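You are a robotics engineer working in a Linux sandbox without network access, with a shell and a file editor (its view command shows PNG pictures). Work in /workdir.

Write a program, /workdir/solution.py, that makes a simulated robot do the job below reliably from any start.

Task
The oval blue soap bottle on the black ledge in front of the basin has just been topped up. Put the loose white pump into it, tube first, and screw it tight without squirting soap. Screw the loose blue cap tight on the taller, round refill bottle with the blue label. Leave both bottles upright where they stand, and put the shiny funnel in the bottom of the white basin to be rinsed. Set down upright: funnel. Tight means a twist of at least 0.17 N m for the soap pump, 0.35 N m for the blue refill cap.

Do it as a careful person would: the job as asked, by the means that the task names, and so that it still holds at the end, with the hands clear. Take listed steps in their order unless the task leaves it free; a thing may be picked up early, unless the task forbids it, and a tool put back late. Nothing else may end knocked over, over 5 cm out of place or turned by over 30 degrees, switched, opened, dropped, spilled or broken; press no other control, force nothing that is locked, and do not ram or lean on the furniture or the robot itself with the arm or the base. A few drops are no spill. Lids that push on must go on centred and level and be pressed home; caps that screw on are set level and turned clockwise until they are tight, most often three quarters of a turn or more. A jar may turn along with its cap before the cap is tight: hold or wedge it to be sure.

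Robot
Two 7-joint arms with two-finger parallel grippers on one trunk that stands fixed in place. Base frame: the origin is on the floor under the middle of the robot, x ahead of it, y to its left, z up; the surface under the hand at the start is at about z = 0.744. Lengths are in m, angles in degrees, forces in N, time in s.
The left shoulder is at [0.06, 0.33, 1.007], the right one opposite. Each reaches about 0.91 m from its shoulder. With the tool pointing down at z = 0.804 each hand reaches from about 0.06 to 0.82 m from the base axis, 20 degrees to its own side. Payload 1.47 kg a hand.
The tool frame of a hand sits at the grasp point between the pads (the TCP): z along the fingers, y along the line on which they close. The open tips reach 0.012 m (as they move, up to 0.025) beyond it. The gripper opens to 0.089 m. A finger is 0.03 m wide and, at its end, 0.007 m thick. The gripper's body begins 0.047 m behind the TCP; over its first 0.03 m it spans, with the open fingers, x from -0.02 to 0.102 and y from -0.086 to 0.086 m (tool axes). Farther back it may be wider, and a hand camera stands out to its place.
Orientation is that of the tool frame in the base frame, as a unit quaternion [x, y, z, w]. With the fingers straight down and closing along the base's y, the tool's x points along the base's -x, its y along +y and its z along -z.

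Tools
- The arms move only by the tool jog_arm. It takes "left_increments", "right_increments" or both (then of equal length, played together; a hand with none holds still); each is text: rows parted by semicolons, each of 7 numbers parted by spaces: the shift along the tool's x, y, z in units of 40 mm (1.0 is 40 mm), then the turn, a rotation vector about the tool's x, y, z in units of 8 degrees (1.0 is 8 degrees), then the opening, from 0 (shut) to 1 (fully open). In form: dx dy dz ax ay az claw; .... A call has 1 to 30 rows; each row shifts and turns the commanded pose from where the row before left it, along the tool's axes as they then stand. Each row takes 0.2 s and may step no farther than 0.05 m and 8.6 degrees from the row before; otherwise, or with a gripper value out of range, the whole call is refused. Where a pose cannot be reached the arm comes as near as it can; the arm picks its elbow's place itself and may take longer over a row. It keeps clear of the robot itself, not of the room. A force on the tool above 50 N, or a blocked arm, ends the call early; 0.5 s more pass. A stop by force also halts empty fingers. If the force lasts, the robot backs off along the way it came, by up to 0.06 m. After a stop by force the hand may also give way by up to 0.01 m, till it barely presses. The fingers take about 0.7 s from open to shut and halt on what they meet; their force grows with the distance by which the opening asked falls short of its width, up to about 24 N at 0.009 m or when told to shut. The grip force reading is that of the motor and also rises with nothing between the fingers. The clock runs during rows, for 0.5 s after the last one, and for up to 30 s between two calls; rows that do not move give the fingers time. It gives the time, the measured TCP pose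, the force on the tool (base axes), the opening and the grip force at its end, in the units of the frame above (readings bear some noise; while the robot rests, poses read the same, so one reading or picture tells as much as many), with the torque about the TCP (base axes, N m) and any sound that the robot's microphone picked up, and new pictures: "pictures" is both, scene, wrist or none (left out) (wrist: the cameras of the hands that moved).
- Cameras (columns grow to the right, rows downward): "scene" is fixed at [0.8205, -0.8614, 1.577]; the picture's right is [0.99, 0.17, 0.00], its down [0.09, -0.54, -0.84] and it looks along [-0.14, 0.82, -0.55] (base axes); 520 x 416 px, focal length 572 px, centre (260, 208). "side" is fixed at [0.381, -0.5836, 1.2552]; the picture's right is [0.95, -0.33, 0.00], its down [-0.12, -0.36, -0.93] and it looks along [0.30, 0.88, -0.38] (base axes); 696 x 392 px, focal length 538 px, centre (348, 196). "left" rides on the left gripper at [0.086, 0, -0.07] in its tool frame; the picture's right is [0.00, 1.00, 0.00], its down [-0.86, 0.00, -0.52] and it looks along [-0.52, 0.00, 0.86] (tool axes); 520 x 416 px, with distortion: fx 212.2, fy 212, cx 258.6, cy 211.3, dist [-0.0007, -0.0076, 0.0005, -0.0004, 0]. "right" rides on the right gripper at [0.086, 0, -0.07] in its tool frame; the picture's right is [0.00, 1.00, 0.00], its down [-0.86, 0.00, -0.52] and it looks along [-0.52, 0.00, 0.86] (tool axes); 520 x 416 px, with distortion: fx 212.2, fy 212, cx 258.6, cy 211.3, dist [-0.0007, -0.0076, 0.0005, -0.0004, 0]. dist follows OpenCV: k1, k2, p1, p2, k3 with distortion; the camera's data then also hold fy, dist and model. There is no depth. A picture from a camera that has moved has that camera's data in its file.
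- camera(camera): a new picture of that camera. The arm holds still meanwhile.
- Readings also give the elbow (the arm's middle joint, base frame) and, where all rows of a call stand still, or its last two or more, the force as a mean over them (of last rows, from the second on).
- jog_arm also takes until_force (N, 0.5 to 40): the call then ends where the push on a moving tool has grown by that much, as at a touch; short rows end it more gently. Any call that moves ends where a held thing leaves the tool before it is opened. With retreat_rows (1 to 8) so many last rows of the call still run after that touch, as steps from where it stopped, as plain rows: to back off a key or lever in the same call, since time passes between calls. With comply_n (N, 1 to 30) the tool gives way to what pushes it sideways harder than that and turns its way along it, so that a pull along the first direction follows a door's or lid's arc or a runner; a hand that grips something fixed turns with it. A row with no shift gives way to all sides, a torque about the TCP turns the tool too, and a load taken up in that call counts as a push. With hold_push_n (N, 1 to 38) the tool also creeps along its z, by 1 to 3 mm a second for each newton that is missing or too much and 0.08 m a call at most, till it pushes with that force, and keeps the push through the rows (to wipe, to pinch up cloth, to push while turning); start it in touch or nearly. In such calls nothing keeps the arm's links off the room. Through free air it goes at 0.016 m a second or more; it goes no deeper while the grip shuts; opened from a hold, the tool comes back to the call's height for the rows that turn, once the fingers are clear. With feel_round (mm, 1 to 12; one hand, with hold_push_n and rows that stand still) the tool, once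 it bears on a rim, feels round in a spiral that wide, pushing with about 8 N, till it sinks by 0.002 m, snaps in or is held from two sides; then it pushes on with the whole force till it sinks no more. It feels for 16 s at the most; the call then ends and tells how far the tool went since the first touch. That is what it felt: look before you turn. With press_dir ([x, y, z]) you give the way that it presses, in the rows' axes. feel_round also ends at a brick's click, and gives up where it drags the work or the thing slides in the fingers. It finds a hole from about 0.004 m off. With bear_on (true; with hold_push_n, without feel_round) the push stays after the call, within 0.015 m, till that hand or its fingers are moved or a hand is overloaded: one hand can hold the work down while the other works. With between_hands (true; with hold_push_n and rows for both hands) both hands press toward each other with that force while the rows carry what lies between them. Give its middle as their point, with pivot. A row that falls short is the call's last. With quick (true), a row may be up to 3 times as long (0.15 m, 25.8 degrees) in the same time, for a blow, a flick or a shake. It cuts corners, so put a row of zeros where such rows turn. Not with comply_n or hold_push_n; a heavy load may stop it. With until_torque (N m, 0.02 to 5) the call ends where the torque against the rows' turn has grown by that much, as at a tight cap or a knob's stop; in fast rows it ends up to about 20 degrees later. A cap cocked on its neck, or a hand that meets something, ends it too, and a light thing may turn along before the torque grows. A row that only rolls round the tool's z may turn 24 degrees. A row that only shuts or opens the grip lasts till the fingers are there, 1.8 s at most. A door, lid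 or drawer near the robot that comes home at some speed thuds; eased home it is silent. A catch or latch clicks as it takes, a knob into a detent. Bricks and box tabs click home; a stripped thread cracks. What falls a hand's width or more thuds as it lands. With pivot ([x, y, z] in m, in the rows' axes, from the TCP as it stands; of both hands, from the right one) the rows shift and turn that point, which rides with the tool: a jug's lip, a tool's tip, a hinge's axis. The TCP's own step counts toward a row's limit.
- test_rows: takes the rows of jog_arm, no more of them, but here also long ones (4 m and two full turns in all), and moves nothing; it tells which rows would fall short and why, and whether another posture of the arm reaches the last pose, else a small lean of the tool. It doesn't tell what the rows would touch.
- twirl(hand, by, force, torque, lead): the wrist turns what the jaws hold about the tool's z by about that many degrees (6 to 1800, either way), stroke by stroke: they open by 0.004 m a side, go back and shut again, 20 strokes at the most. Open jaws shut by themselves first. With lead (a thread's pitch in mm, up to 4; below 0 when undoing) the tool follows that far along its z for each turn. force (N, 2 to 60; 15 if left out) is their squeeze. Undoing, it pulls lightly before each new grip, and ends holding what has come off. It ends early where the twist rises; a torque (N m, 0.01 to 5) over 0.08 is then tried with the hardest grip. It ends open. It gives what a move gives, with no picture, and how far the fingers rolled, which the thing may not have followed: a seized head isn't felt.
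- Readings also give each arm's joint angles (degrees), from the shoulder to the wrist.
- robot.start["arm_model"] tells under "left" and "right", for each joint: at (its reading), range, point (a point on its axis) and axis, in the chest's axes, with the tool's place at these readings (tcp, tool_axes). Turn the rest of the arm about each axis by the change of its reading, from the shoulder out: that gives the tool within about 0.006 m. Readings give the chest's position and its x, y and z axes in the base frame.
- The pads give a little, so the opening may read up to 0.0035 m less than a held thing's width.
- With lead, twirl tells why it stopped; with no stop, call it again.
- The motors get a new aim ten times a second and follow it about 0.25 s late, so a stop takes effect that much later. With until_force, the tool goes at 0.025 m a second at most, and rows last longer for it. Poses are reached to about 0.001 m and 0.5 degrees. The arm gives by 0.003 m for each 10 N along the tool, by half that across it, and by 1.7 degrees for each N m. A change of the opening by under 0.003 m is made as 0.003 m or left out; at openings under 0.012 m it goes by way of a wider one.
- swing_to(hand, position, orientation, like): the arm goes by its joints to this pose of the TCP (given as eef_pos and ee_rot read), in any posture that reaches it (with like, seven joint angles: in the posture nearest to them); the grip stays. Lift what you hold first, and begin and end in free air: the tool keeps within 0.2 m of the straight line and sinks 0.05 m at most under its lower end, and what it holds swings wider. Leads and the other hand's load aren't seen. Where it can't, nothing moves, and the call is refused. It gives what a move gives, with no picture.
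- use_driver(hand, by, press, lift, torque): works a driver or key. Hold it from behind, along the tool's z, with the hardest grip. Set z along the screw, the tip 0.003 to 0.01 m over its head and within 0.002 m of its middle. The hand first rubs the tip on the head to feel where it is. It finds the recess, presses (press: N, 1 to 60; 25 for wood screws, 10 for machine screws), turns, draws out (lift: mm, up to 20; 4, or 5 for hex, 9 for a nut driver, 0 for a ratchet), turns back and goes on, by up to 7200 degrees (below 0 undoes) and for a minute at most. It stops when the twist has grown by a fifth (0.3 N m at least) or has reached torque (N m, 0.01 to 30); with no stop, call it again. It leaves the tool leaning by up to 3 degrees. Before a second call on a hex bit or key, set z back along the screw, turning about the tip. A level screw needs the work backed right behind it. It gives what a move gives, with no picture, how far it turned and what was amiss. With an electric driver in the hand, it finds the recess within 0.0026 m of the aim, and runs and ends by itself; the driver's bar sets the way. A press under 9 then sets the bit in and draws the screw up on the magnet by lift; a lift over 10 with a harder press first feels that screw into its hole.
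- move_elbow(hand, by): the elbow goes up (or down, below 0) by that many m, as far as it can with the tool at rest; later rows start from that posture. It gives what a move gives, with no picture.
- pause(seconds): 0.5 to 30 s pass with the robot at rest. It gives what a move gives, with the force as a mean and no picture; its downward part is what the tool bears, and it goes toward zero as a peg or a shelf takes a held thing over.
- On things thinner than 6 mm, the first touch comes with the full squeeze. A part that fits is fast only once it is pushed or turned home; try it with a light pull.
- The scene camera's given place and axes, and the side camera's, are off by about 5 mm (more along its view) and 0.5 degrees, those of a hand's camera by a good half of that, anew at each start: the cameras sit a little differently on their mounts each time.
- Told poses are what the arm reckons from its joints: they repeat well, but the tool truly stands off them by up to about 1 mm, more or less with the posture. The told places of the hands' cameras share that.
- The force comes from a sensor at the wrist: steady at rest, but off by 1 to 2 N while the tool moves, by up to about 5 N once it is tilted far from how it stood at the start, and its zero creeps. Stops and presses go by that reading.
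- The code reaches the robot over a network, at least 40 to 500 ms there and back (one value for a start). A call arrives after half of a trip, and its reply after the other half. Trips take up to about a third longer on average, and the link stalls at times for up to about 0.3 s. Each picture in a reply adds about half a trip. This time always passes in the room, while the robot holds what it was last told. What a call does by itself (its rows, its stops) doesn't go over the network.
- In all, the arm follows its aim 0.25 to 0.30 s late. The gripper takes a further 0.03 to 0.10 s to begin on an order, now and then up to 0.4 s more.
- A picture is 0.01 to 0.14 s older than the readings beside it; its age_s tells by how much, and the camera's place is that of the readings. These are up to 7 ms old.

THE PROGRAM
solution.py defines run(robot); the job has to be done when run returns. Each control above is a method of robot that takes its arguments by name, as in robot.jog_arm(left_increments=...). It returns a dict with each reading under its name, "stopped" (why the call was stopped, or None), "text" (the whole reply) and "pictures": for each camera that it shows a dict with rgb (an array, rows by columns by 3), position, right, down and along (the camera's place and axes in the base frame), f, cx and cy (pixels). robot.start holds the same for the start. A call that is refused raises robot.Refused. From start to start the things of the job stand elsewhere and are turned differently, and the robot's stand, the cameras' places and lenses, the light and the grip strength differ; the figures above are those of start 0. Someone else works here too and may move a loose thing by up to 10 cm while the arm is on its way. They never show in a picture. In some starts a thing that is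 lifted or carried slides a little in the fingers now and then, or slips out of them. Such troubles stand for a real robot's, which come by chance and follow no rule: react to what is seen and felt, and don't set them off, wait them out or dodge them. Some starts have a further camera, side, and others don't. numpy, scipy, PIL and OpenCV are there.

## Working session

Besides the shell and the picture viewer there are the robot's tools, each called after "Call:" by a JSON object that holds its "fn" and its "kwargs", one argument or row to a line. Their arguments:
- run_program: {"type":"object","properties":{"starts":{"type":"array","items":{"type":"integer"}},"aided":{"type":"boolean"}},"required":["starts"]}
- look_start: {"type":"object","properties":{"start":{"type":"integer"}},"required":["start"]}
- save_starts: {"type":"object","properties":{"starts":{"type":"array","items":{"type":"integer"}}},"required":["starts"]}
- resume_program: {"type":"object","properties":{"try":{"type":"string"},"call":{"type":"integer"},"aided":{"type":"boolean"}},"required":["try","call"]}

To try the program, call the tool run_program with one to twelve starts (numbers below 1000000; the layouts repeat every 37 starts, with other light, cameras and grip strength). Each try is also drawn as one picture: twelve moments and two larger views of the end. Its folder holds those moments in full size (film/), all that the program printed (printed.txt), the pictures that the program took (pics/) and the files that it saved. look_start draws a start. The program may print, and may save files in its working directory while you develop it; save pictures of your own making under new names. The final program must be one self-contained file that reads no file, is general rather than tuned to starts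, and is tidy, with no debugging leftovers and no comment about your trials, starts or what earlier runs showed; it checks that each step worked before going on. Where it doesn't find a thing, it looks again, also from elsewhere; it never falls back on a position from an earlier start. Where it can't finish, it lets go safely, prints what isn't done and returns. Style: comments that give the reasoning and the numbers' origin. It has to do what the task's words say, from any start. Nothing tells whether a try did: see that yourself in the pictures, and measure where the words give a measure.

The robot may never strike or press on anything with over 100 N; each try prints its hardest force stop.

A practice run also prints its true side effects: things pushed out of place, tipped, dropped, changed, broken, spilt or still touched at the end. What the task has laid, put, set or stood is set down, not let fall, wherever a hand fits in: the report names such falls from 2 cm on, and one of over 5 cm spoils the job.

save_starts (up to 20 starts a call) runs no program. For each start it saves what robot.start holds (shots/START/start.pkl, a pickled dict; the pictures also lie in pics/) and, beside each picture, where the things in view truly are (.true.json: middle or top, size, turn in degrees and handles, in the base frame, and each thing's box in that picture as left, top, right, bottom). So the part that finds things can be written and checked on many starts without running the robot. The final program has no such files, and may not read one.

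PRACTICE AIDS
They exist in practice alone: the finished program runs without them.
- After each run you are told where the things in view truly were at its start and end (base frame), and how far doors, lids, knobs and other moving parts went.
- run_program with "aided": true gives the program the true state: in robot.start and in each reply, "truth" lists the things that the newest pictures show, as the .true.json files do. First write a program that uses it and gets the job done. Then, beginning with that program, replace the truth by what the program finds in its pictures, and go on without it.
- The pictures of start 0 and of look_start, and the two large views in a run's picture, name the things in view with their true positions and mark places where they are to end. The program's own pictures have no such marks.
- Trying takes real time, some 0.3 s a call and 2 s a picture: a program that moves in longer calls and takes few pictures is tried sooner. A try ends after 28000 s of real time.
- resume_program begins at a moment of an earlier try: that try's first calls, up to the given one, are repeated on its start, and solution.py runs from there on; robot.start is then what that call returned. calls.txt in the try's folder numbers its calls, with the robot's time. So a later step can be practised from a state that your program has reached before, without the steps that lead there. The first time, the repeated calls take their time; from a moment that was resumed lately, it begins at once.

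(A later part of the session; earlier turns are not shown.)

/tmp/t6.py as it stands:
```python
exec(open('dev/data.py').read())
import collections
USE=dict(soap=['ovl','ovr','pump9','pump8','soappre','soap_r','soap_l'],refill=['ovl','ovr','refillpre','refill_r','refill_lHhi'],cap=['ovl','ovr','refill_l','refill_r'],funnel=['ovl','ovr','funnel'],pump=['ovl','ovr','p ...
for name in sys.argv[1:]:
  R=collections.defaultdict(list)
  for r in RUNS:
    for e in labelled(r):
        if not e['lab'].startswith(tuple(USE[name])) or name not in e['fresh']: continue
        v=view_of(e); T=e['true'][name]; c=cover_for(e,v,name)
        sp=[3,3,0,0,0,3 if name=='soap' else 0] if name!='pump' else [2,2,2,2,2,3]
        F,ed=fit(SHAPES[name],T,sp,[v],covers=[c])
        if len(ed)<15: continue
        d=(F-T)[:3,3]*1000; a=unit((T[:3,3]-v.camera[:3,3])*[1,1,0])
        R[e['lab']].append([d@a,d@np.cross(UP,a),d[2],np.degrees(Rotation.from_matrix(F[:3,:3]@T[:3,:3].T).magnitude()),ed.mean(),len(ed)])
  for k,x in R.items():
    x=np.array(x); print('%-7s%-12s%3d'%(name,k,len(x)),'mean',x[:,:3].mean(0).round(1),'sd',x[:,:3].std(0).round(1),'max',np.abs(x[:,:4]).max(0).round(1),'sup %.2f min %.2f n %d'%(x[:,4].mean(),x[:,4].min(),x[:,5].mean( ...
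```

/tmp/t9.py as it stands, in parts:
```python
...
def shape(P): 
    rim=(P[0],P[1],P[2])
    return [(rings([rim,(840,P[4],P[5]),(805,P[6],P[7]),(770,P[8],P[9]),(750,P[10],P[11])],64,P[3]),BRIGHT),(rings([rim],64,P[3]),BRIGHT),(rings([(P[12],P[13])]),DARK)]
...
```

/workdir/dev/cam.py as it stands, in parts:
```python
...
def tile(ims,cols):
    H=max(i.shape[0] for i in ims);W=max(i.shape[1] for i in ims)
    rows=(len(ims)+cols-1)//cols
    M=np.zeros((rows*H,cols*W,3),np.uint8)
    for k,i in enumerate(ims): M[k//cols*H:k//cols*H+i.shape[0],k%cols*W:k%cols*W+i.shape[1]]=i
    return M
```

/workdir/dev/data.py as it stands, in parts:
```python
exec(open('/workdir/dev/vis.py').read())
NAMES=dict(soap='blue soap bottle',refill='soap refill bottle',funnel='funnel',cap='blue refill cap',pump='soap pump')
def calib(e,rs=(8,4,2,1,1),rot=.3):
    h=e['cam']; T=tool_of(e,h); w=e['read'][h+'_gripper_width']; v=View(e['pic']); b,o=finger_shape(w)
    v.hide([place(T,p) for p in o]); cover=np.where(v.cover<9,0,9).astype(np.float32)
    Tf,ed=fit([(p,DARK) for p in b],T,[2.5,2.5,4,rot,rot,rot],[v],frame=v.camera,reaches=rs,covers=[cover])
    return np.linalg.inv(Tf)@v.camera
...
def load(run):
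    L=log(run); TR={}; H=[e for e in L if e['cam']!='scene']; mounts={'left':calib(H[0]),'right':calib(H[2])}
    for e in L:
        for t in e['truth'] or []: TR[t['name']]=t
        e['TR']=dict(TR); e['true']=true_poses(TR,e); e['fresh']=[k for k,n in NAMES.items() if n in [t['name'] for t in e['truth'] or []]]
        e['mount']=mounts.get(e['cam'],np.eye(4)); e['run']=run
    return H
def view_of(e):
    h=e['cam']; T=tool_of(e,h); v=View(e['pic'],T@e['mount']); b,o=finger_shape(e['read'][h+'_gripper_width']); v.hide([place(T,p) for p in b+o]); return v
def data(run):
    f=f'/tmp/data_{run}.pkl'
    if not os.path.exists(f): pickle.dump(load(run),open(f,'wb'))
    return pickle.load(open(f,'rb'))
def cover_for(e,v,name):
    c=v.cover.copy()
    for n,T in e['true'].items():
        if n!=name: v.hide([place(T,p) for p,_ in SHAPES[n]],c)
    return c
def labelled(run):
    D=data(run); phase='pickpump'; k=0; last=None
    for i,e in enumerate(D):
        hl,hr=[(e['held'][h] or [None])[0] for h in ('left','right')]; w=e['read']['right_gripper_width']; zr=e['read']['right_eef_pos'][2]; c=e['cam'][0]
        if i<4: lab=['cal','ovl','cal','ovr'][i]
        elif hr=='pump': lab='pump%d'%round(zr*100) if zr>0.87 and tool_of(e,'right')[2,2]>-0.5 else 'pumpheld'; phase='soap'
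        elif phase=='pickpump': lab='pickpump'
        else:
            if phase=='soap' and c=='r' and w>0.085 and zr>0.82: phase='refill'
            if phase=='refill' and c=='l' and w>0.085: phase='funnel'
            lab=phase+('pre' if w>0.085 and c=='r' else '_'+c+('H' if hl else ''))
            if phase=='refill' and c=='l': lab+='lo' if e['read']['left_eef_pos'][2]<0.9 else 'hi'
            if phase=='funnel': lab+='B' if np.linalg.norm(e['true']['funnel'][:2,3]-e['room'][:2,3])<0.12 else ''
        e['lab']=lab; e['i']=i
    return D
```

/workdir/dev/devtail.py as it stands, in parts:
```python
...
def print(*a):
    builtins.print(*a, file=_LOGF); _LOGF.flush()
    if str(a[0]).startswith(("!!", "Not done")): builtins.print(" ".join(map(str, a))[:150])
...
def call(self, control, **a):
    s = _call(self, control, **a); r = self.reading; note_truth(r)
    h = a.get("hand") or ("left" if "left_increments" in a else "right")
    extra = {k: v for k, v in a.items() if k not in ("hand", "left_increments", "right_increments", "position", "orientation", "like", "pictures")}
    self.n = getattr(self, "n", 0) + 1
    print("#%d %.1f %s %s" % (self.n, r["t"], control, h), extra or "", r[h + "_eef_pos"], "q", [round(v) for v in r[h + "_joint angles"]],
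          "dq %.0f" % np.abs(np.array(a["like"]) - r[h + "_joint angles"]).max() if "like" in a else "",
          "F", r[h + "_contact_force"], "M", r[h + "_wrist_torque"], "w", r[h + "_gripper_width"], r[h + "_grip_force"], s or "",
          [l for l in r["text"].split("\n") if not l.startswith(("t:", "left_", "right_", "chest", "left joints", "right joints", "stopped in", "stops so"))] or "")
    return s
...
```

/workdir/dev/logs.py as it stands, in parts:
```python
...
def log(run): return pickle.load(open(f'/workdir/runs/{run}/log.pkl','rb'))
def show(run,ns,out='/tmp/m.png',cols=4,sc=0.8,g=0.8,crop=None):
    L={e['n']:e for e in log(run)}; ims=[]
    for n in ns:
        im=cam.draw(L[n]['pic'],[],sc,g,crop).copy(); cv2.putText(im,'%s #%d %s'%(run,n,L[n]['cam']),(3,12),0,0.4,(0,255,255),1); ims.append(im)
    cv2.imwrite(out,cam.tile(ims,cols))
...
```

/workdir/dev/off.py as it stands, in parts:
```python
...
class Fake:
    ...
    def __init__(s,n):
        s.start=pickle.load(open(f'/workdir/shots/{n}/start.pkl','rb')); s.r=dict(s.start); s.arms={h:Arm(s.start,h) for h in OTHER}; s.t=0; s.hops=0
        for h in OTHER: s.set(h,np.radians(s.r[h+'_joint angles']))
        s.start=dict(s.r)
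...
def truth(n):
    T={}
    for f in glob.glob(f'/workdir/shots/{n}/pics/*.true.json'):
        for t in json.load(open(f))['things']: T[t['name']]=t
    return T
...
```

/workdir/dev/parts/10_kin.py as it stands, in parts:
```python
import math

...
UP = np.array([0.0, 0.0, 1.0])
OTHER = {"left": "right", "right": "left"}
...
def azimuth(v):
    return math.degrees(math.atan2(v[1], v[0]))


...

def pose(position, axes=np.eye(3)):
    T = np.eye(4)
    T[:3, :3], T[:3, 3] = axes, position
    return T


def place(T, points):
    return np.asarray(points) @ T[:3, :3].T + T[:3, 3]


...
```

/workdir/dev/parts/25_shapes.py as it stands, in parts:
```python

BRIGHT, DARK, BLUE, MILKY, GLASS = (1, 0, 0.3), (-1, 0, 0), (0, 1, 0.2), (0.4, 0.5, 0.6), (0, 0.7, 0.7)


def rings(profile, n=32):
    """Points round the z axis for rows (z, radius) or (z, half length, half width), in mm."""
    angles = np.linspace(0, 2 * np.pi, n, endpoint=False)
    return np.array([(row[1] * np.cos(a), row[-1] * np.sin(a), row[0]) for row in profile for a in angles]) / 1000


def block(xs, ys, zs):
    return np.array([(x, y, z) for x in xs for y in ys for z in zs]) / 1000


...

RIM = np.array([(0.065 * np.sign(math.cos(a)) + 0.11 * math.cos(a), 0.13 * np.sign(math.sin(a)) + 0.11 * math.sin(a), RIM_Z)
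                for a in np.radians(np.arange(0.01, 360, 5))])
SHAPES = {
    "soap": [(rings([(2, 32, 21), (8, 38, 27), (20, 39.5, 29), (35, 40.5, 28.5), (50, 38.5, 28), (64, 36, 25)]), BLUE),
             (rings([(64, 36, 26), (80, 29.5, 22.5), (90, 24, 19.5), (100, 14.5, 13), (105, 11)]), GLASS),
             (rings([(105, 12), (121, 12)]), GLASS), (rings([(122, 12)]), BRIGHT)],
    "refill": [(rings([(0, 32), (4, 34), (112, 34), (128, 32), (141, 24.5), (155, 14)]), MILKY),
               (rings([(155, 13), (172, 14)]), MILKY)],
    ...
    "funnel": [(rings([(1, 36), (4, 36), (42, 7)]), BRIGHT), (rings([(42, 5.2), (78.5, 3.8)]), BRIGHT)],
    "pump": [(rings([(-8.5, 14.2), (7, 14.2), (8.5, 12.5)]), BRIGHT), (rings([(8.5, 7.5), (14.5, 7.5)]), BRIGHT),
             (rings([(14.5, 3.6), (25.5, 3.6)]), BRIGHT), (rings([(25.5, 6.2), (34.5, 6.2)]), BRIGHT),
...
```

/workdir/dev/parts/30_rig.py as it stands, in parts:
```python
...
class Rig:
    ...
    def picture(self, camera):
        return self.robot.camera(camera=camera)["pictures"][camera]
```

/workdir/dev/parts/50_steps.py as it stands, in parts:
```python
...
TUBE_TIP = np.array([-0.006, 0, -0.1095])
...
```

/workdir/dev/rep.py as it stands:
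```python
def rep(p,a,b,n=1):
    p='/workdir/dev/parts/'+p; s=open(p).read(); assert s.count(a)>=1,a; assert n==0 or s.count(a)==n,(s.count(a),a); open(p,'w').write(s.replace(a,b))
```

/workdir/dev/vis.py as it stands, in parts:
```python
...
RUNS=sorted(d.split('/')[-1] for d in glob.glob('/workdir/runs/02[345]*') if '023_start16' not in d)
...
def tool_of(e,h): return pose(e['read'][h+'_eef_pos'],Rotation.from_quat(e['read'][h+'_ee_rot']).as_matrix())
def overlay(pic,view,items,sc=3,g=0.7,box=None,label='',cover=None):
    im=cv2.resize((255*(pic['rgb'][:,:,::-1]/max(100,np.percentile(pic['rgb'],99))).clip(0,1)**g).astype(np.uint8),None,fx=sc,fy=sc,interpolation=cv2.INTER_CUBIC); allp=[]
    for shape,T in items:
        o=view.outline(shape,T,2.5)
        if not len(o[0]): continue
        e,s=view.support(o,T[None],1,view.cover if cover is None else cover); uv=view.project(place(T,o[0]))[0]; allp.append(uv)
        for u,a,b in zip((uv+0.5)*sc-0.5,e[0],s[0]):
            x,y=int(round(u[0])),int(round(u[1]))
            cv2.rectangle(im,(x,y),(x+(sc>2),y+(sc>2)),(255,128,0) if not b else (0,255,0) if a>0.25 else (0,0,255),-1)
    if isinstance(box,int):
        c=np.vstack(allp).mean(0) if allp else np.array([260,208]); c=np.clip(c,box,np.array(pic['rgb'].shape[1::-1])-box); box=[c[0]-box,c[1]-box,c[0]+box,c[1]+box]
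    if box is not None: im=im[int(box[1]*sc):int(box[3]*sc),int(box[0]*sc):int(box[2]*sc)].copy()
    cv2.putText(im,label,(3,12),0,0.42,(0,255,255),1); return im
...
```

```bash
cd /workdir; python - <<'E'
import sys; sys.path.insert(0,'dev')
from rep import rep
s=open('dev/parts/25_shapes.py').read()
a=s.index('def rings'); b=s.index('def block')
s=s[:a]+'''def rings(profile, n=32, squareness=2):
    """Points round the z axis for rows (z, radius) or (z, half length, half width), in mm."""
    angles = np.linspace(0, 2 * np.pi, n, endpoint=False)
    x, y = np.array([np.cos(angles), np.sin(angles)]) / np.linalg.norm([np.cos(angles), np.sin(angles)], squareness, 0)
    return np.concatenate([np.c_[row[1] * x, row[-1] * y, np.full(n, row[0])] for row in profile]) / 1000


'''+s[b:]
a=s.index('RIM = np'); b=s.index('SHAPES = {')
s=s[:a]+'''BASIN = [(rings([(872, 175.5, 237), (840, 174, 235), (805, 171, 228), (770, 155, 215), (750, 125, 175)], 64, 4.1), BRIGHT),
         (rings([(872, 175.5, 237)], 64, 4.1), BRIGHT), (rings([(780, 28)]), DARK)]
'''+s[b:]
open('dev/parts/25_shapes.py','w').write(s)
E
cat > dev/parts/35_view.py <<'E'


class View:
    """A picture, the camera that took it, and what hides the things from that camera."""

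    def __init__(self, picture, camera=None):
        axes = Rotation.from_matrix(np.column_stack([picture[k] for k in ("right", "down", "along")])).as_matrix()
        self.camera = pose(picture["position"], axes) if camera is None else camera
        self.focal = np.array([picture["f"], picture.get("fy", picture["f"])])
        self.centre = np.array([picture["cx"], picture["cy"]]) - 0.5
        self.lens = picture.get("dist", np.zeros(5))
        rgb = np.asarray(picture["rgb"], np.float32)
        root = np.sqrt((rgb + 3) / (np.percentile(rgb, 95, axis=(0, 1)).astype(np.float32) + 3))
        looks = np.dstack([root.mean(2), root[..., 2] - root[..., 0]])
        self.looks = {reach: cv2.GaussianBlur(looks, (0, 0), 0.6 * reach) for reach in (1, 2, 4, 8)}
        self.cover = np.full(rgb.shape[:2], 9, np.float32)
        self.cover[:3] = self.cover[-3:] = self.cover[:, :3] = self.cover[:, -3:] = 0

    def project(self, P):
        """Pixels and depths; what is behind the camera or far off its axis gets a depth of 99."""
        C = (P - self.camera[:3, 3]) @ self.camera[:3, :3]
        depth = np.maximum(C[..., 2], 0.01)
        x, y = np.clip(C[..., 0] / depth, -2.5, 2.5), np.clip(C[..., 1] / depth, -2.5, 2.5)
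        k1, k2, p1, p2, k3 = self.lens
        r = np.minimum(x * x + y * y, 3)
        bulge = 1 + r * (k1 + r * (k2 + r * k3))
        u = x * bulge + 2 * p1 * x * y + p2 * (r + 2 * x * x)
        v = y * bulge + 2 * p2 * x * y + p1 * (r + 2 * y * y)
        return (np.stack([u, v], -1) * self.focal + self.centre).astype(np.float32), np.where(C[..., 2] > 0.01, depth, 99)

    def without(self, parts):
        """This view with convex parts entered into its map of the nearest thing at each pixel."""
        view = copy.copy(self)
        for part in parts:
            pixels, depth = self.project(part)
            if np.median(depth) < 9:
                layer = np.full_like(view.cover, 9)
                hull = cv2.convexHull(np.rint(pixels).astype(np.int32))
                cv2.fillConvexPoly(layer, hull, float(np.median(depth)))
                cv2.polylines(layer, [hull], True, float(np.median(depth)), 4)
                view.cover = np.minimum(view.cover, layer)
        return view

    def outline(self, shape, T, spacing):
        """Samples of the outline of a shape at T: points in its own frame, outward normals in the picture, looks."""
        hulls, samples = [], []
        for points, look in shape:
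            pixels = self.project(place(T, points))[0]
            order = cv2.convexHull(pixels, returnPoints=False)[:, 0]
            order = np.r_[order, order[0]]
            sides = np.diff(pixels[order], axis=0)
            way = np.r_[0, np.cumsum(np.linalg.norm(sides, axis=1))]
            marks = np.arange(spacing / 2, way[-1], spacing)
            along = sides[np.searchsorted(way, marks) - 1]
            hulls.append(pixels[order])
            samples.append(np.column_stack([*(np.interp(marks, way, c) for c in np.c_[points, pixels][order].T),
                                            along[:, ::-1] * (1, -1) / np.linalg.norm(along, axis=1, keepdims=True),
                                            np.tile(look, (len(marks), 1))]))
        kept = [row for i, rows in enumerate(samples) for row in rows
                if np.ptp(shape[i][0][:, 2]) == 0 or all(cv2.pointPolygonTest(hull, tuple(row[3:5] + row[5:7]), False) < 0
                                                         for j, hull in enumerate(hulls) if j != i)]
        kept = np.reshape(kept, (-1, 10))
        return kept[:, :3], kept[:, 5:7].astype(np.float32), kept[:, 7:].astype(np.float32)

    def support(self, outline, poses, reach):
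        """For each pose and sample: how well an edge shows there (-1 to 1); not a number where it is out of sight."""
        points, normals, look = outline
        if not len(points):
            return np.zeros((len(poses), 0))
        pixels, depth = self.project(points @ poses[:, :3, :3].transpose(0, 2, 1) + poses[:, None, :3, 3])
        inner, outer = (cv2.remap(self.looks[reach], pixels + side * reach * normals, None, cv2.INTER_LINEAR) for side in (-1, 1))
        step = inner - outer
        edge = step[..., 0] * look[:, 0] + step[..., 1] * look[:, 1] + np.abs(step[..., 0]) * look[:, 2]
        return np.where(cv2.remap(self.cover, pixels, None, cv2.INTER_NEAREST) > depth, edge / (np.abs(edge) + 0.1), np.nan)


def moved(T, steps, frame):
    """T shifted (m) and turned (radians) by each row of steps, along and about the axes of `frame`."""
    D = np.tile(np.eye(4), (len(steps), 1, 1))
    D[:, :3, :3], D[:, :3, 3] = Rotation.from_rotvec(steps[:, 3:]).as_matrix(), steps[:, :3]
    return frame @ D @ np.linalg.inv(frame) @ T


def supports(views, outlines, poses, reach):
    return np.hstack([view.support(outline, poses, reach) for view, outline in zip(views, outlines)])


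def fit(shape, start, spread, views, frame=None, reaches=(4, 2, 1)):
    """The pose near `start` whose outline the views show best, and the support of the samples in sight."""
    frame = pose(start[:3, 3]) if frame is None else frame
    spread = np.array(spread, float) * np.repeat([0.001, math.pi / 180], 3)
    random = np.random.default_rng(0)
    T, best, scatter = start, np.zeros(6), np.eye(6)
    for reach in reaches:
        outlines = [view.outline(shape, T, 1 + reach) for view in views]
        for _ in range(7 if reach == 1 else 3):
            tries = best + random.normal(size=(160, 6)) @ np.linalg.cholesky(scatter).T * (spread > 0)
            edges = supports(views, outlines, moved(start, tries * spread, frame), reach)
            elite = tries[np.argsort(0.25 * np.sum(tries ** 2, 1) - np.nansum(edges - 0.2, 1))[:20]]
            scatter = 0.25 * scatter + 0.75 * (elite - best).T @ (elite - best) / len(elite) + 1e-6 * np.eye(6)
            best = elite.mean(0)
        T = moved(start, best[None] * spread, frame)[0]
    edges = supports(views, [view.outline(shape, T, 2) for view in views], T[None], 1)
    return T, edges[np.isfinite(edges)]


def scan(shape, anchors, half, step, views, reach):
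    """Tries the shape on a level grid round each anchor; gives each anchor's best pose, the best ones first."""
    line = np.arange(-half, half + step / 2, step)
    shifts = np.array([pose([x, y, 0]) - np.eye(4) for x in line for y in line])
    found = []
    for T in anchors:
        edges = supports(views, [view.outline(shape, T, 1 + reach) for view in views], T + shifts, reach)
        score = np.nansum(edges - 0.2, 1)
        found.append((score.max(), T + shifts[score.argmax()]))
    return [T for _, T in sorted(found, key=lambda entry: -entry[0])]
E
sed -i 's/^import math$/import copy\nimport math/' dev/parts/10_kin.py
python - <<'E'
s=open('/workdir/dev/vis.py').read()
s=s.replace("e,s=view.support(o,T[None],1,view.cover if cover is None else cover);","e=view.support(o,T[None],1); s=np.isfinite(e);")
open('/workdir/dev/vis.py','w').write(s)
s=open('/workdir/dev/data.py').read()
s=s.replace("v.hide([place(T,p) for p in o]); cover=np.where(v.cover<9,0,9).astype(np.float32)","v=v.without([place(T,p) for p in o]); v.cover=np.where(v.cover<9,0,9).astype(np.float32)").replace(",covers=[cover]","").replace("v.hide([place(T,p) for p in b+o]); return v","return v.without([place(T,p) for p in b+o])")
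a=s.index('def cover_for'); b=s.index('def labelled')
s=s[:a]+'''def cover_for(e,v,name): return v.without([place(T,p) for n,T in e['true'].items() if n!=name for p,_ in SHAPES[n]])
'''+s[b:]
open('/workdir/dev/data.py','w').write(s)
s=open('/tmp/t6.py').read().replace("[v],covers=[c]","[c]"); open('/workdir/dev/errs.py','w').write(s)
E
cat > /tmp/t10.py <<'E'
exec(open('dev/data.py').read())
ims=[]
for n in range(20):
    st=pickle.load(open(f'shots/{n}/start.pkl','rb')); TR={}
    for f in glob.glob(f'/workdir/shots/{n}/pics/*.true.json'):
        for t in json.load(open(f))['things']: TR[t['name']]=t
    B=np.array(TR['basin']['top'])*[1,1,0]; out=[]
    for cams in (['scene'],[c for c in st['pictures'] if c in('scene','side')],list(st['pictures'])):
        t0=time.time(); views=[View(st['pictures'][c]) for c in cams]
        c=scan(BASIN,[pose([x,y,0]) for x in np.arange(0.55,1.2,0.1) for y in np.arange(-0.2,0.6,0.1)],0.05,0.01,views,4)
        T,ed=fit(BASIN,c[0],[8,8,0,0,0,1],views,reaches=(4,2)); out.append('%s %.1f %.2f %d %.1fs'%(((T[:3,3]-B)[:2]*1000).round(),azimuth(T[:3,0]),ed.mean(),len(ed),time.time()-t0))
    print(n,len(cams),' | '.join(out))
    ims.append(overlay(st['pictures']['scene'],views[cams.index('scene')],[(BASIN,T)],sc=1,label=str(n)))
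cv2.imwrite('/tmp/m.png',cv2.resize(cam.tile(ims,5),None,fx=.7,fy=.7,interpolation=cv2.INTER_AREA))
E
python /tmp/t10.py | cut -c1-150
```

```text
0 4 [ 4. 20.] 0.3 0.49 576 0.3s | [ 5. 17.] -0.2 0.43 1262 0.6s | [ 5. -1.] -0.0 0.39 2336 1.1s
1 4 [ 1. -6.] 0.5 0.72 643 0.3s | [-3. -5.] 0.8 0.40 1342 0.7s | [-2. -5.] 0.4 0.45 2486 1.2s
2 4 [-2. -1.] -0.3 0.65 594 0.5s | [-1. -2.] -0.5 0.45 1107 0.8s | [-1. -2.] -0.4 0.43 2209 1.3s
3 4 [ 2. -4.] 0.4 0.55 618 0.5s | [ 1. -5.] 0.5 0.36 1102 0.7s | [ 1. -3.] 0.3 0.35 2268 1.3s
4 4 [-1.  7.] 0.5 0.54 593 0.5s | [-3. -8.] 0.5 0.22 1307 0.8s | [-1. -1.] 0.2 0.32 2497 1.3s
5 4 [-2. -1.] 0.1 0.66 630 0.4s | [-1. -2.] 0.0 0.60 1323 0.8s | [-1. -2.] 0.0 0.45 2312 1.2s
6 4 [ 5. -9.] -0.1 0.51 635 0.3s | [ 5. -8.] -0.0 0.45 1126 0.6s | [ 4. -6.] -0.0 0.37 2177 1.1s
7 4 [ 4. -2.] 0.7 0.64 534 0.4s | [ 2. -2.] 0.7 0.49 1216 0.8s | [ 2. -1.] 0.5 0.53 2417 1.3s
8 4 [-5. -0.] -0.3 0.68 624 0.4s | [-2. -3.] -0.3 0.49 1328 0.8s | [-1. -0.] -0.2 0.52 2660 1.4s
9 4 [-2. -7.] 0.3 0.58 674 0.4s | [-1. -8.] 0.2 0.51 1038 0.6s | [-2. -6.] -0.0 0.50 2181 1.0s
10 4 [ 2. 12.] -0.6 0.76 591 0.4s | [ 2. 12.] -0.3 0.68 1070 0.6s | [ 1. 11.] -0.2 0.32 2297 1.1s
11 4 [6. 7.] -0.1 0.71 648 0.3s | [3. 4.] -0.4 0.45 1386 0.7s | [1. 2.] 0.2 0.44 2565 1.2s
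12 4 [-15.   2.] 0.2 0.60 648 0.4s | [-14.   2.] 0.4 0.46 1124 0.6s | [-12.   1.] 0.4 0.27 2152 1.0s
13 4 [-11.   4.] -0.1 0.72 593 0.3s | [-11.   4.] -0.1 0.57 1049 0.6s | [-7.  2.] -0.1 0.34 2025 1.0s
14 4 [16.  5.] -0.1 0.51 571 0.3s | [13.  7.] -0.0 0.38 1229 0.7s | [0. 1.] -0.4 0.47 2594 1.2s
15 4 [1. 4.] 0.3 0.68 620 0.5s | [2. 4.] 0.3 0.66 1000 0.7s | [2. 2.] -0.1 0.44 2181 1.2s
16 4 [ -4. -14.] 0.8 0.42 644 0.3s | [ -2. -12.] 0.5 0.38 1330 0.7s | [-1. -9.] -0.2 0.46 2599 1.2s
17 4 [ 7. 20.] 0.2 0.22 662 0.4s | [ 7. 20.] -0.2 0.17 1115 0.6s | [-4. -6.] 0.7 0.24 2277 1.1s
18 4 [3. 6.] 0.4 0.67 553 0.5s | [3. 5.] 0.2 0.44 1018 0.7s | [1. 4.] 0.1 0.47 2235 1.2s
19 4 [ 9. -5.] -0.1 0.75 595 0.3s | [ 8. -4.] -0.1 0.59 950 0.5s | [ 4. -1.] 0.3 0.45 2123 1.0s
```

View /tmp/m.png

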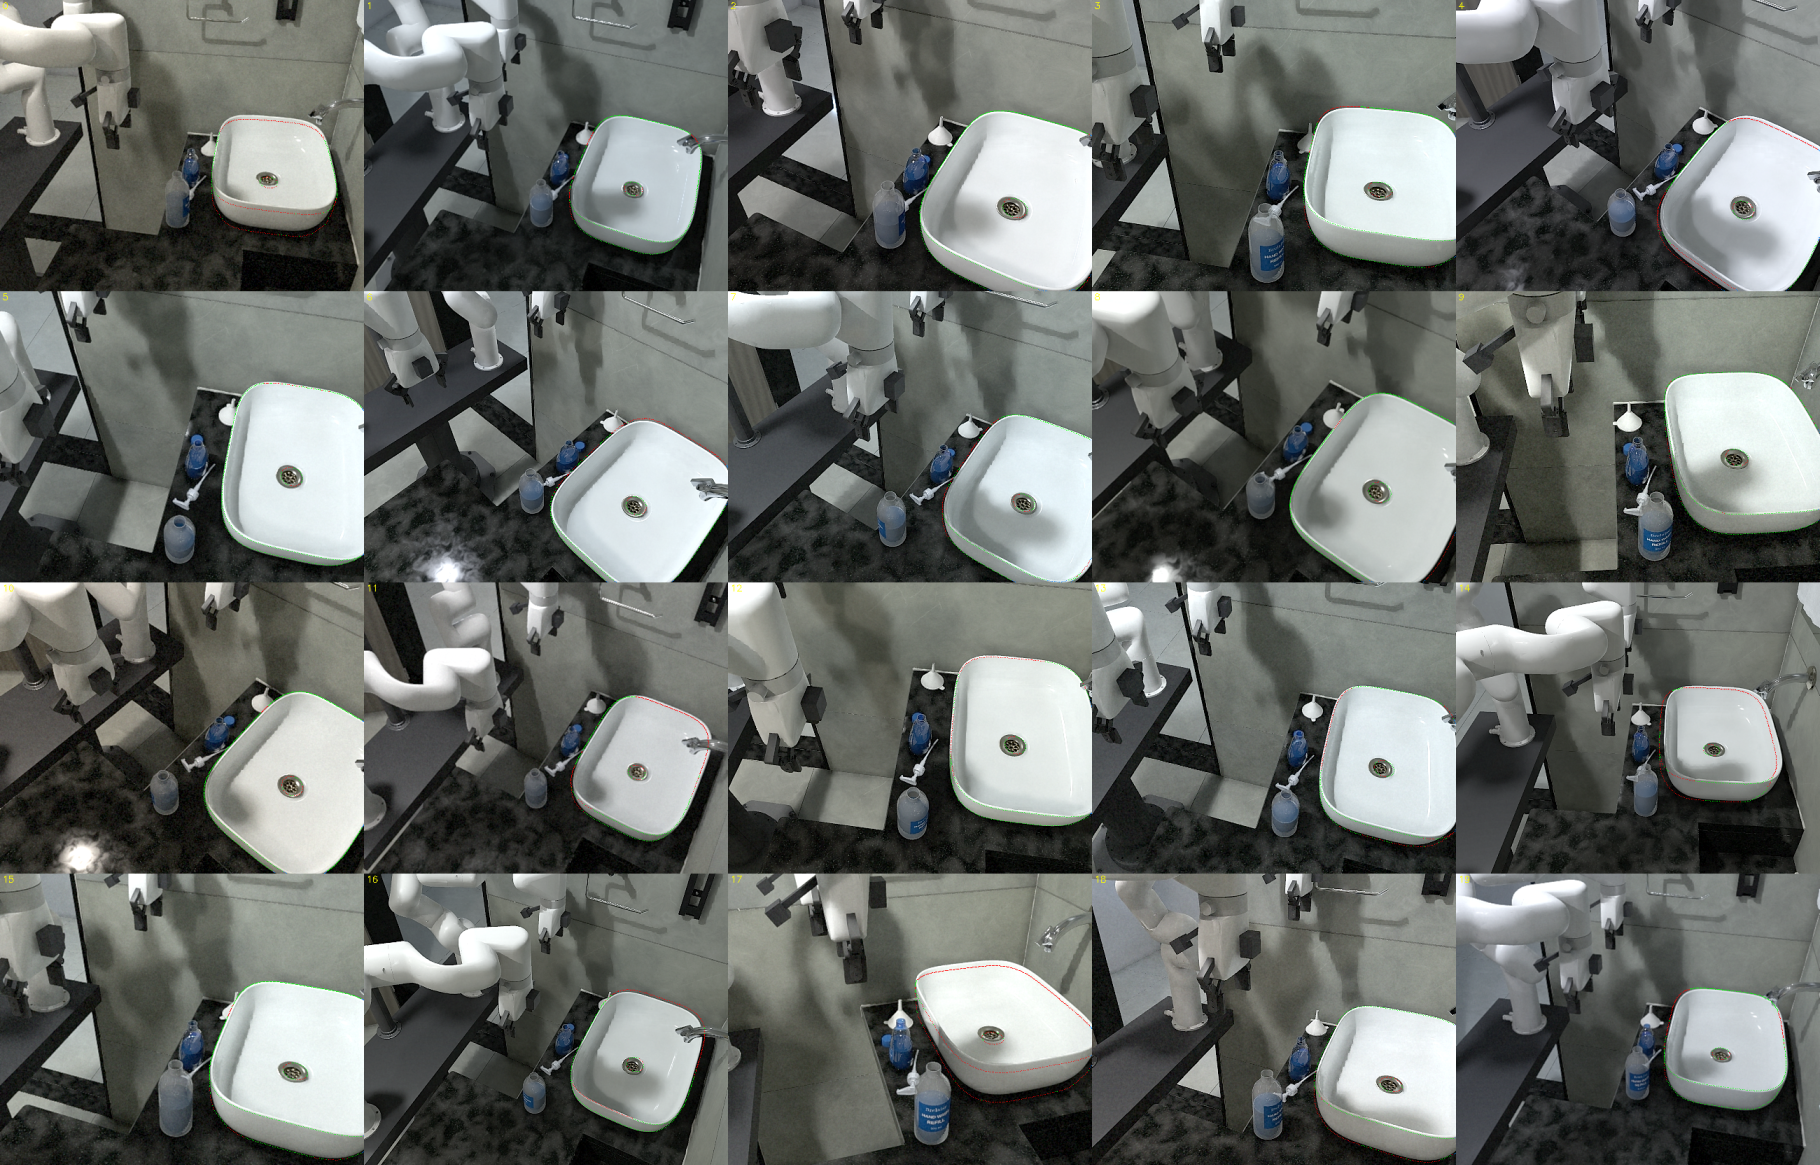

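```bash
cd /workdir; cat > /tmp/t11.py <<'E'
exec(open('dev/data.py').read())
for r in RUNS:
    D=labelled(r); last=None
    for e in D:
        if 'funnel' in e['fresh'] and not e['held']['left'] and not e['lab'].endswith('B'):
            p=e['true']['funnel'][:3,3]
            if last and np.linalg.norm(p-last[0])>0.01: print(r,last[1:],e['n'],e['lab'],(last[0]-e['room'][:3,3])*1000,(p-e['room'][:3,3])*1000)
            last=(p,e['n'],e['lab'])
    # held slides
    for h in OTHER:
        g0=None;o=[]
        for e in D:
            hd=e['held'][h]
            if not hd or hd[0] not in e['fresh']: g0=g0 if hd else None; continue
            g=(np.linalg.inv(tool_of(e,h))@e['true'][hd[0]])
            if g0 is not None and np.linalg.norm((g-g0)[:3,3])>0.0025: o.append((e['lab'],hd[0],((g-g0)[:3,3]*1000).round().tolist(),e['TR'][NAMES[hd[0]]].get('tilt')))
            g0=g
        if o: print('   ',r,o)
E
python /tmp/t11.py | cut -c1-220
```

```text
023_start0 (210, 'funnel_l') 212 funnel_l [-204.28  171.68  744.  ] [-205.42   73.02  744.  ]
    023_start0 [('funnel_lH', 'funnel', [-3.0, 0.0, 4.0], 3)]
    023_start0 [('pump100', 'pump', [-4.0, 1.0, -0.0], 1)]
    024_start2 [('refill_lHhi', 'cap', [0.0, -0.0, -7.0], 4), ('funnel_lHB', 'funnel', [-3.0, -0.0, 8.0], 1)]
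    024_start3 [('refill_lHhi', 'cap', [1.0, 1.0, -5.0], 1)]
    024_start3 [('pump97', 'pump', [-2.0, 0.0, -3.0], 3)]
    025_start11 [('funnel_lHB', 'funnel', [-2.0, 0.0, 3.0], 0)]
    025_start13 [('refill_lHhi', 'cap', [-0.0, -1.0, -4.0], 3), ('funnel_lHB', 'funnel', [-4.0, -0.0, 2.0], 3)]
025_start14 (156, 'refill_r') 177 funnel_l [-267.26  182.82  744.  ] [-215.12  123.    744.  ]
    025_start37 [('pump100', 'pump', [-2.0, 2.0, 0.0], 1)]
025_start38 (211, 'funnel_l') 213 funnel_l [-225.01  206.82  744.  ] [-247.01  147.82  744.  ]
    025_start38 [('refill_lHhi', 'cap', [-0.0, -0.0, -8.0], 4), ('funnel_lHB', 'funnel', [-3.0, 0.0, 6.0], 1)]
    025_start39 [('funnel_lHB', 'funnel', [1.0, -0.0, 3.0], 1)]
    025_start39 [('pump100', 'pump', [-1.0, 0.0, -2.0], 0)]
```

```bash
cd /workdir; cat > /tmp/t12.py <<'E'
exec(open('dev/data.py').read())
ims=[]
for r in ('024_start2','023_start0','025_start17','025_start10'):
    e=[e for e in labelled(r) if e['lab']=='pump99'][0]
    rgb=e['pic']['rgb'].astype(np.float32); root=np.sqrt((rgb+3)/(np.percentile(rgb,95,axis=(0,1))+3))[170:390,190:370]
    root=cv2.GaussianBlur(root,(0,0),0.6)
    L=root.mean(2); C=root[...,2]-root[...,0]; G=root[...,2]-root[...,1]
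    row=[(root[...,::-1]**2*240).clip(0,255)]+[np.dstack([x]*3).clip(0,255) for x in ((L-.6)*560,128+C*2500,128+G*2500)]
    ims+=[cv2.resize(x.astype(np.uint8),None,fx=1.4,fy=1.4,interpolation=cv2.INTER_CUBIC) for x in row]
cv2.imwrite('/tmp/m.png',cam.tile(ims,8))
E
python /tmp/t12.py
```

```text
(no output)
```

View /tmp/m.png

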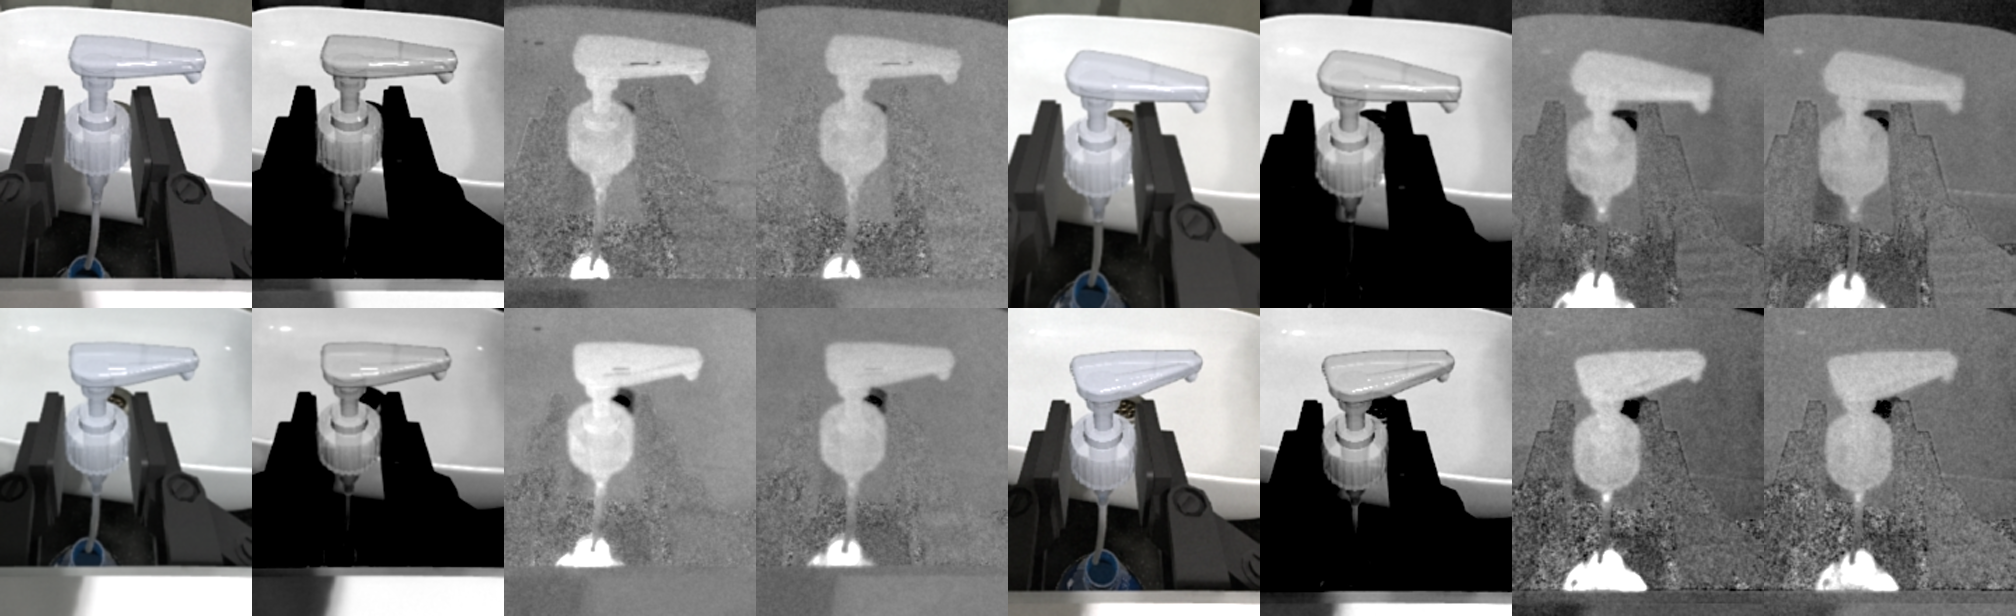

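```bash
cd /workdir; python - <<'E'
import sys; sys.path.insert(0,'dev')
from rep import rep
rep('35_view.py','''        edge = step[..., 0] * look[:, 0] + step[..., 1] * look[:, 1] + np.abs(step[..., 0]) * look[:, 2]
''','''        edge = np.sum(step * look[:, :2] + np.abs(step) * look[:, 2:], 2)
''')
rep('35_view.py','(-1, 10))','(-1, 11))')
s=open('dev/parts/25_shapes.py').read()
s=s.replace("BRIGHT, DARK, BLUE, MILKY, GLASS = (1, 0, 0.3), (-1, 0, 0), (0, 1, 0.2), (0.4, 0.5, 0.6), (0, 0.7, 0.7)",
"BRIGHT, DARK, BLUE, MILKY, GLASS = (1, 0, 0.3, 0), (-1, 0, 0, 0), (0, 1, 0.2, 0), (0.4, 0.5, 0.6, 0), (0, 0.7, 0.7, 0)\nLILAC, CLEAR = [0.1, 3, 0.5, 3.5], [0.5, 0, 0.5, 0.5]")
a=s.index('    "pump": [')
s=s[:a]+'''    "pump": [(rings(profile, 24), LILAC) for profile in (
        [(-8.5, 14.2), (7, 14.2), (8.5, 12.5)], [(8.5, 7.5), (14.5, 7.5)], [(14.5, 3.6), (25.5, 3.6)], [(25.5, 6.2), (34.5, 6.2)],
        [(-8.5, 6), (-24, 6), (-27, 3.5)], [(-27, 3.5), (-42, 3.3)])]
    + [(np.r_[rings([(35, 10.5), (40, 10.5), (41.5, 8)]), block((35,), (-4, 4), (34, 39))], LILAC),
       (block((6, 35), (-2, 2), (31.5, 35)), LILAC)]
    + [(np.r_[TUBE[i], TUBE[i + 1]], CLEAR) for i in range(3)],
}
'''
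s=s.replace("SHAPES = {","TUBE = [rings([(z, 2.1)], 12) + (x / 1000, 0, 0) for x, z in ((0, -42), (-0.5, -65), (-2.5, -88), (-6, -109.5))]\nSHAPES = {")
open('dev/parts/25_shapes.py','w').write(s)
E
cat > /tmp/t13.py <<'E'
exec(open('dev/data.py').read())
import collections
S=[]
for r in RUNS:
    for e in labelled(r):
        if e['lab'].startswith(('pump','pickpump','soappre')) and 'pump' in e['fresh']:
            v=cover_for(e,view_of(e),'pump'); v.looks.pop(8); v.looks.pop(4); S.append((e['lab'][:5] if e['lab'][4].isdigit() else e['lab'],v,e['true']['pump'],tool_of(e,'right')))
pickle.dump(S[::1],open('/tmp/pumpS.pkl','wb')) if 0 else None
rng=np.random.default_rng(1)
for lk in eval(sys.argv[1]):
    LILAC[:]=lk; R=collections.defaultdict(list); print(lk)
    for lab,v,T,G in S:
        fr=pose(T[:3,3],G[:3,:3]); T0=moved(T,rng.normal(size=(1,6))*[.002,0,.002,0,.03,0],fr)[0]
        F,ed=fit(SHAPES['pump'],T0,[3,0.7,3,2,3,0.7],[v],frame=fr,reaches=(2,2,1))
        R[lab].append(np.r_[(F-T)[:3,3]@G[:3,:3]*1000,Rotation.from_matrix(F[:3,:3]@T[:3,:3].T).as_rotvec(degrees=True)@G[:3,:3],(place(F,TUBE_TIP)-place(T,TUBE_TIP))@G[:3,:3]*1000,ed.mean()])
    for k,x in R.items():
        x=np.array(x); print(' %-9s%3d'%(k,len(x)),'mean',x.mean(0).round(1)[:9],'sd',x.std(0).round(1)[:9],'sup %.2f %.2f'%(x[:,-1].mean(),x[:,-1].min()),flush=True)
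E
python /tmp/t13.py "[[0.1,3,0.5,3.5],[0,4,0.25,4]]" | cut -c1-170
```

```text
[0.1, 3, 0.5, 3.5]
 pickpump  44 mean [ 2.2 -0.2 -2.5 -1.4  2.2  0.4  2.6 -0.6  1.8] sd [0.7 0.5 1.1 1.1 1.3 0.2 0.9 0.7 2.7] sup 0.71 0.67
 pumpheld  44 mean [ 2.   0.  -1.4  0.2  1.4  0.3  2.2 -0.5  1.3] sd [0.6 0.7 0.7 2.6 0.7 0.7 0.7 1.9 1.7] sup 0.61 0.46
 pump1     21 mean [ 0.5  0.2 -0.7  0.2  0.2 -0.2  0.6  0.5 -0.3] sd [0.6 0.6 0.6 2.  0.4 0.2 0.6 0.7 1.1] sup 0.55 0.51
 pump9     67 mean [ 0.8  0.3 -1.2  0.9 -0.2 -0.1  0.8  0.3 -1.7] sd [0.7 0.6 0.8 2.  0.7 0.3 0.7 0.8 1.9] sup 0.56 0.50
 pump8     22 mean [ 1.   0.1 -1.7  1.2 -0.8  0.3  1.  -0.6 -3.4] sd [0.8 0.5 1.5 1.8 1.3 0.3 0.9 0.5 3.8] sup 0.50 0.45
 soappre   23 mean [ 0.   0.1  0.6 -1.6  2.4 -0.6  0.5  1.1  5.4] sd [0.7 0.5 1.8 2.4 2.6 0.3 0.7 0.7 5.7] sup 0.50 0.42
[0, 4, 0.25, 4]
 pickpump  44 mean [ 3.2 -0.1 -3.8 -1.5  3.2  0.4  3.7 -0.5  2.4] sd [1.1 0.5 1.7 1.1 2.1 0.2 1.4 0.8 4.2] sup 0.61 0.55
 pumpheld  44 mean [ 2.4  0.  -1.7  0.6  1.9  0.3  2.7 -0.6  1.7] sd [0.9 0.7 1.  2.9 1.  0.7 0.9 1.7 2.4] sup 0.52 0.36
 pump1     21 mean [ 0.5  0.2 -0.6  0.2  0.1 -0.2  0.5  0.5 -0.5] sd [0.6 0.6 0.8 2.1 0.4 0.2 0.6 0.7 1.3] sup 0.57 0.53
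 pump9     67 mean [ 0.7  0.3 -1.1  1.1 -0.2 -0.1  0.7  0.3 -1.6] sd [0.7 0.6 0.9 2.  0.6 0.3 0.7 0.8 1.8] sup 0.56 0.49
 pump8     22 mean [ 1.   0.1 -2.1  1.3 -1.   0.3  1.  -0.5 -4.2] sd [0.8 0.5 1.6 2.  1.4 0.4 0.8 0.5 4.3] sup 0.49 0.44
 soappre   23 mean [-0.2  0.1  0.5 -0.9  3.7 -0.5  0.4  1.   7.5] sd [0.9 0.5 2.5 2.  2.6 0.5 0.9 1.1 5.6] sup 0.50 0.34
```

```bash
cd /workdir; cat > /tmp/t12.py <<'E'
exec(open('dev/data.py').read())
ims=[]
for r in ('024_start2','023_start0','025_start17','025_start10','025_start12','024_start5'):
    E=[e for e in labelled(r) if e['lab'].endswith('B')]
    for e in (E[0],E[2]):
        c=view_of(e).project(e['true']['funnel'][:3,3]+0.02*UP)[0].astype(int)
        rgb=e['pic']['rgb'].astype(np.float32); root=np.sqrt((rgb+3)/(np.percentile(rgb,95,axis=(0,1))+3))[max(0,c[1]-70):c[1]+70,c[0]-70:c[0]+70]
        root=cv2.GaussianBlur(root,(0,0),0.6)
        L=root.mean(2); C=root[...,2]-root[...,0]
        row=[(root[...,::-1]**2*240).clip(0,255)]+[np.dstack([x]*3).clip(0,255) for x in (128+C*4000,)]
        ims+=[cv2.resize(x.astype(np.uint8),None,fx=1.5,fy=1.5,interpolation=cv2.INTER_CUBIC) for x in row]
cv2.imwrite('/tmp/m.png',cam.tile(ims,8))
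E
python /tmp/t12.py
```

```text
(no output)
```

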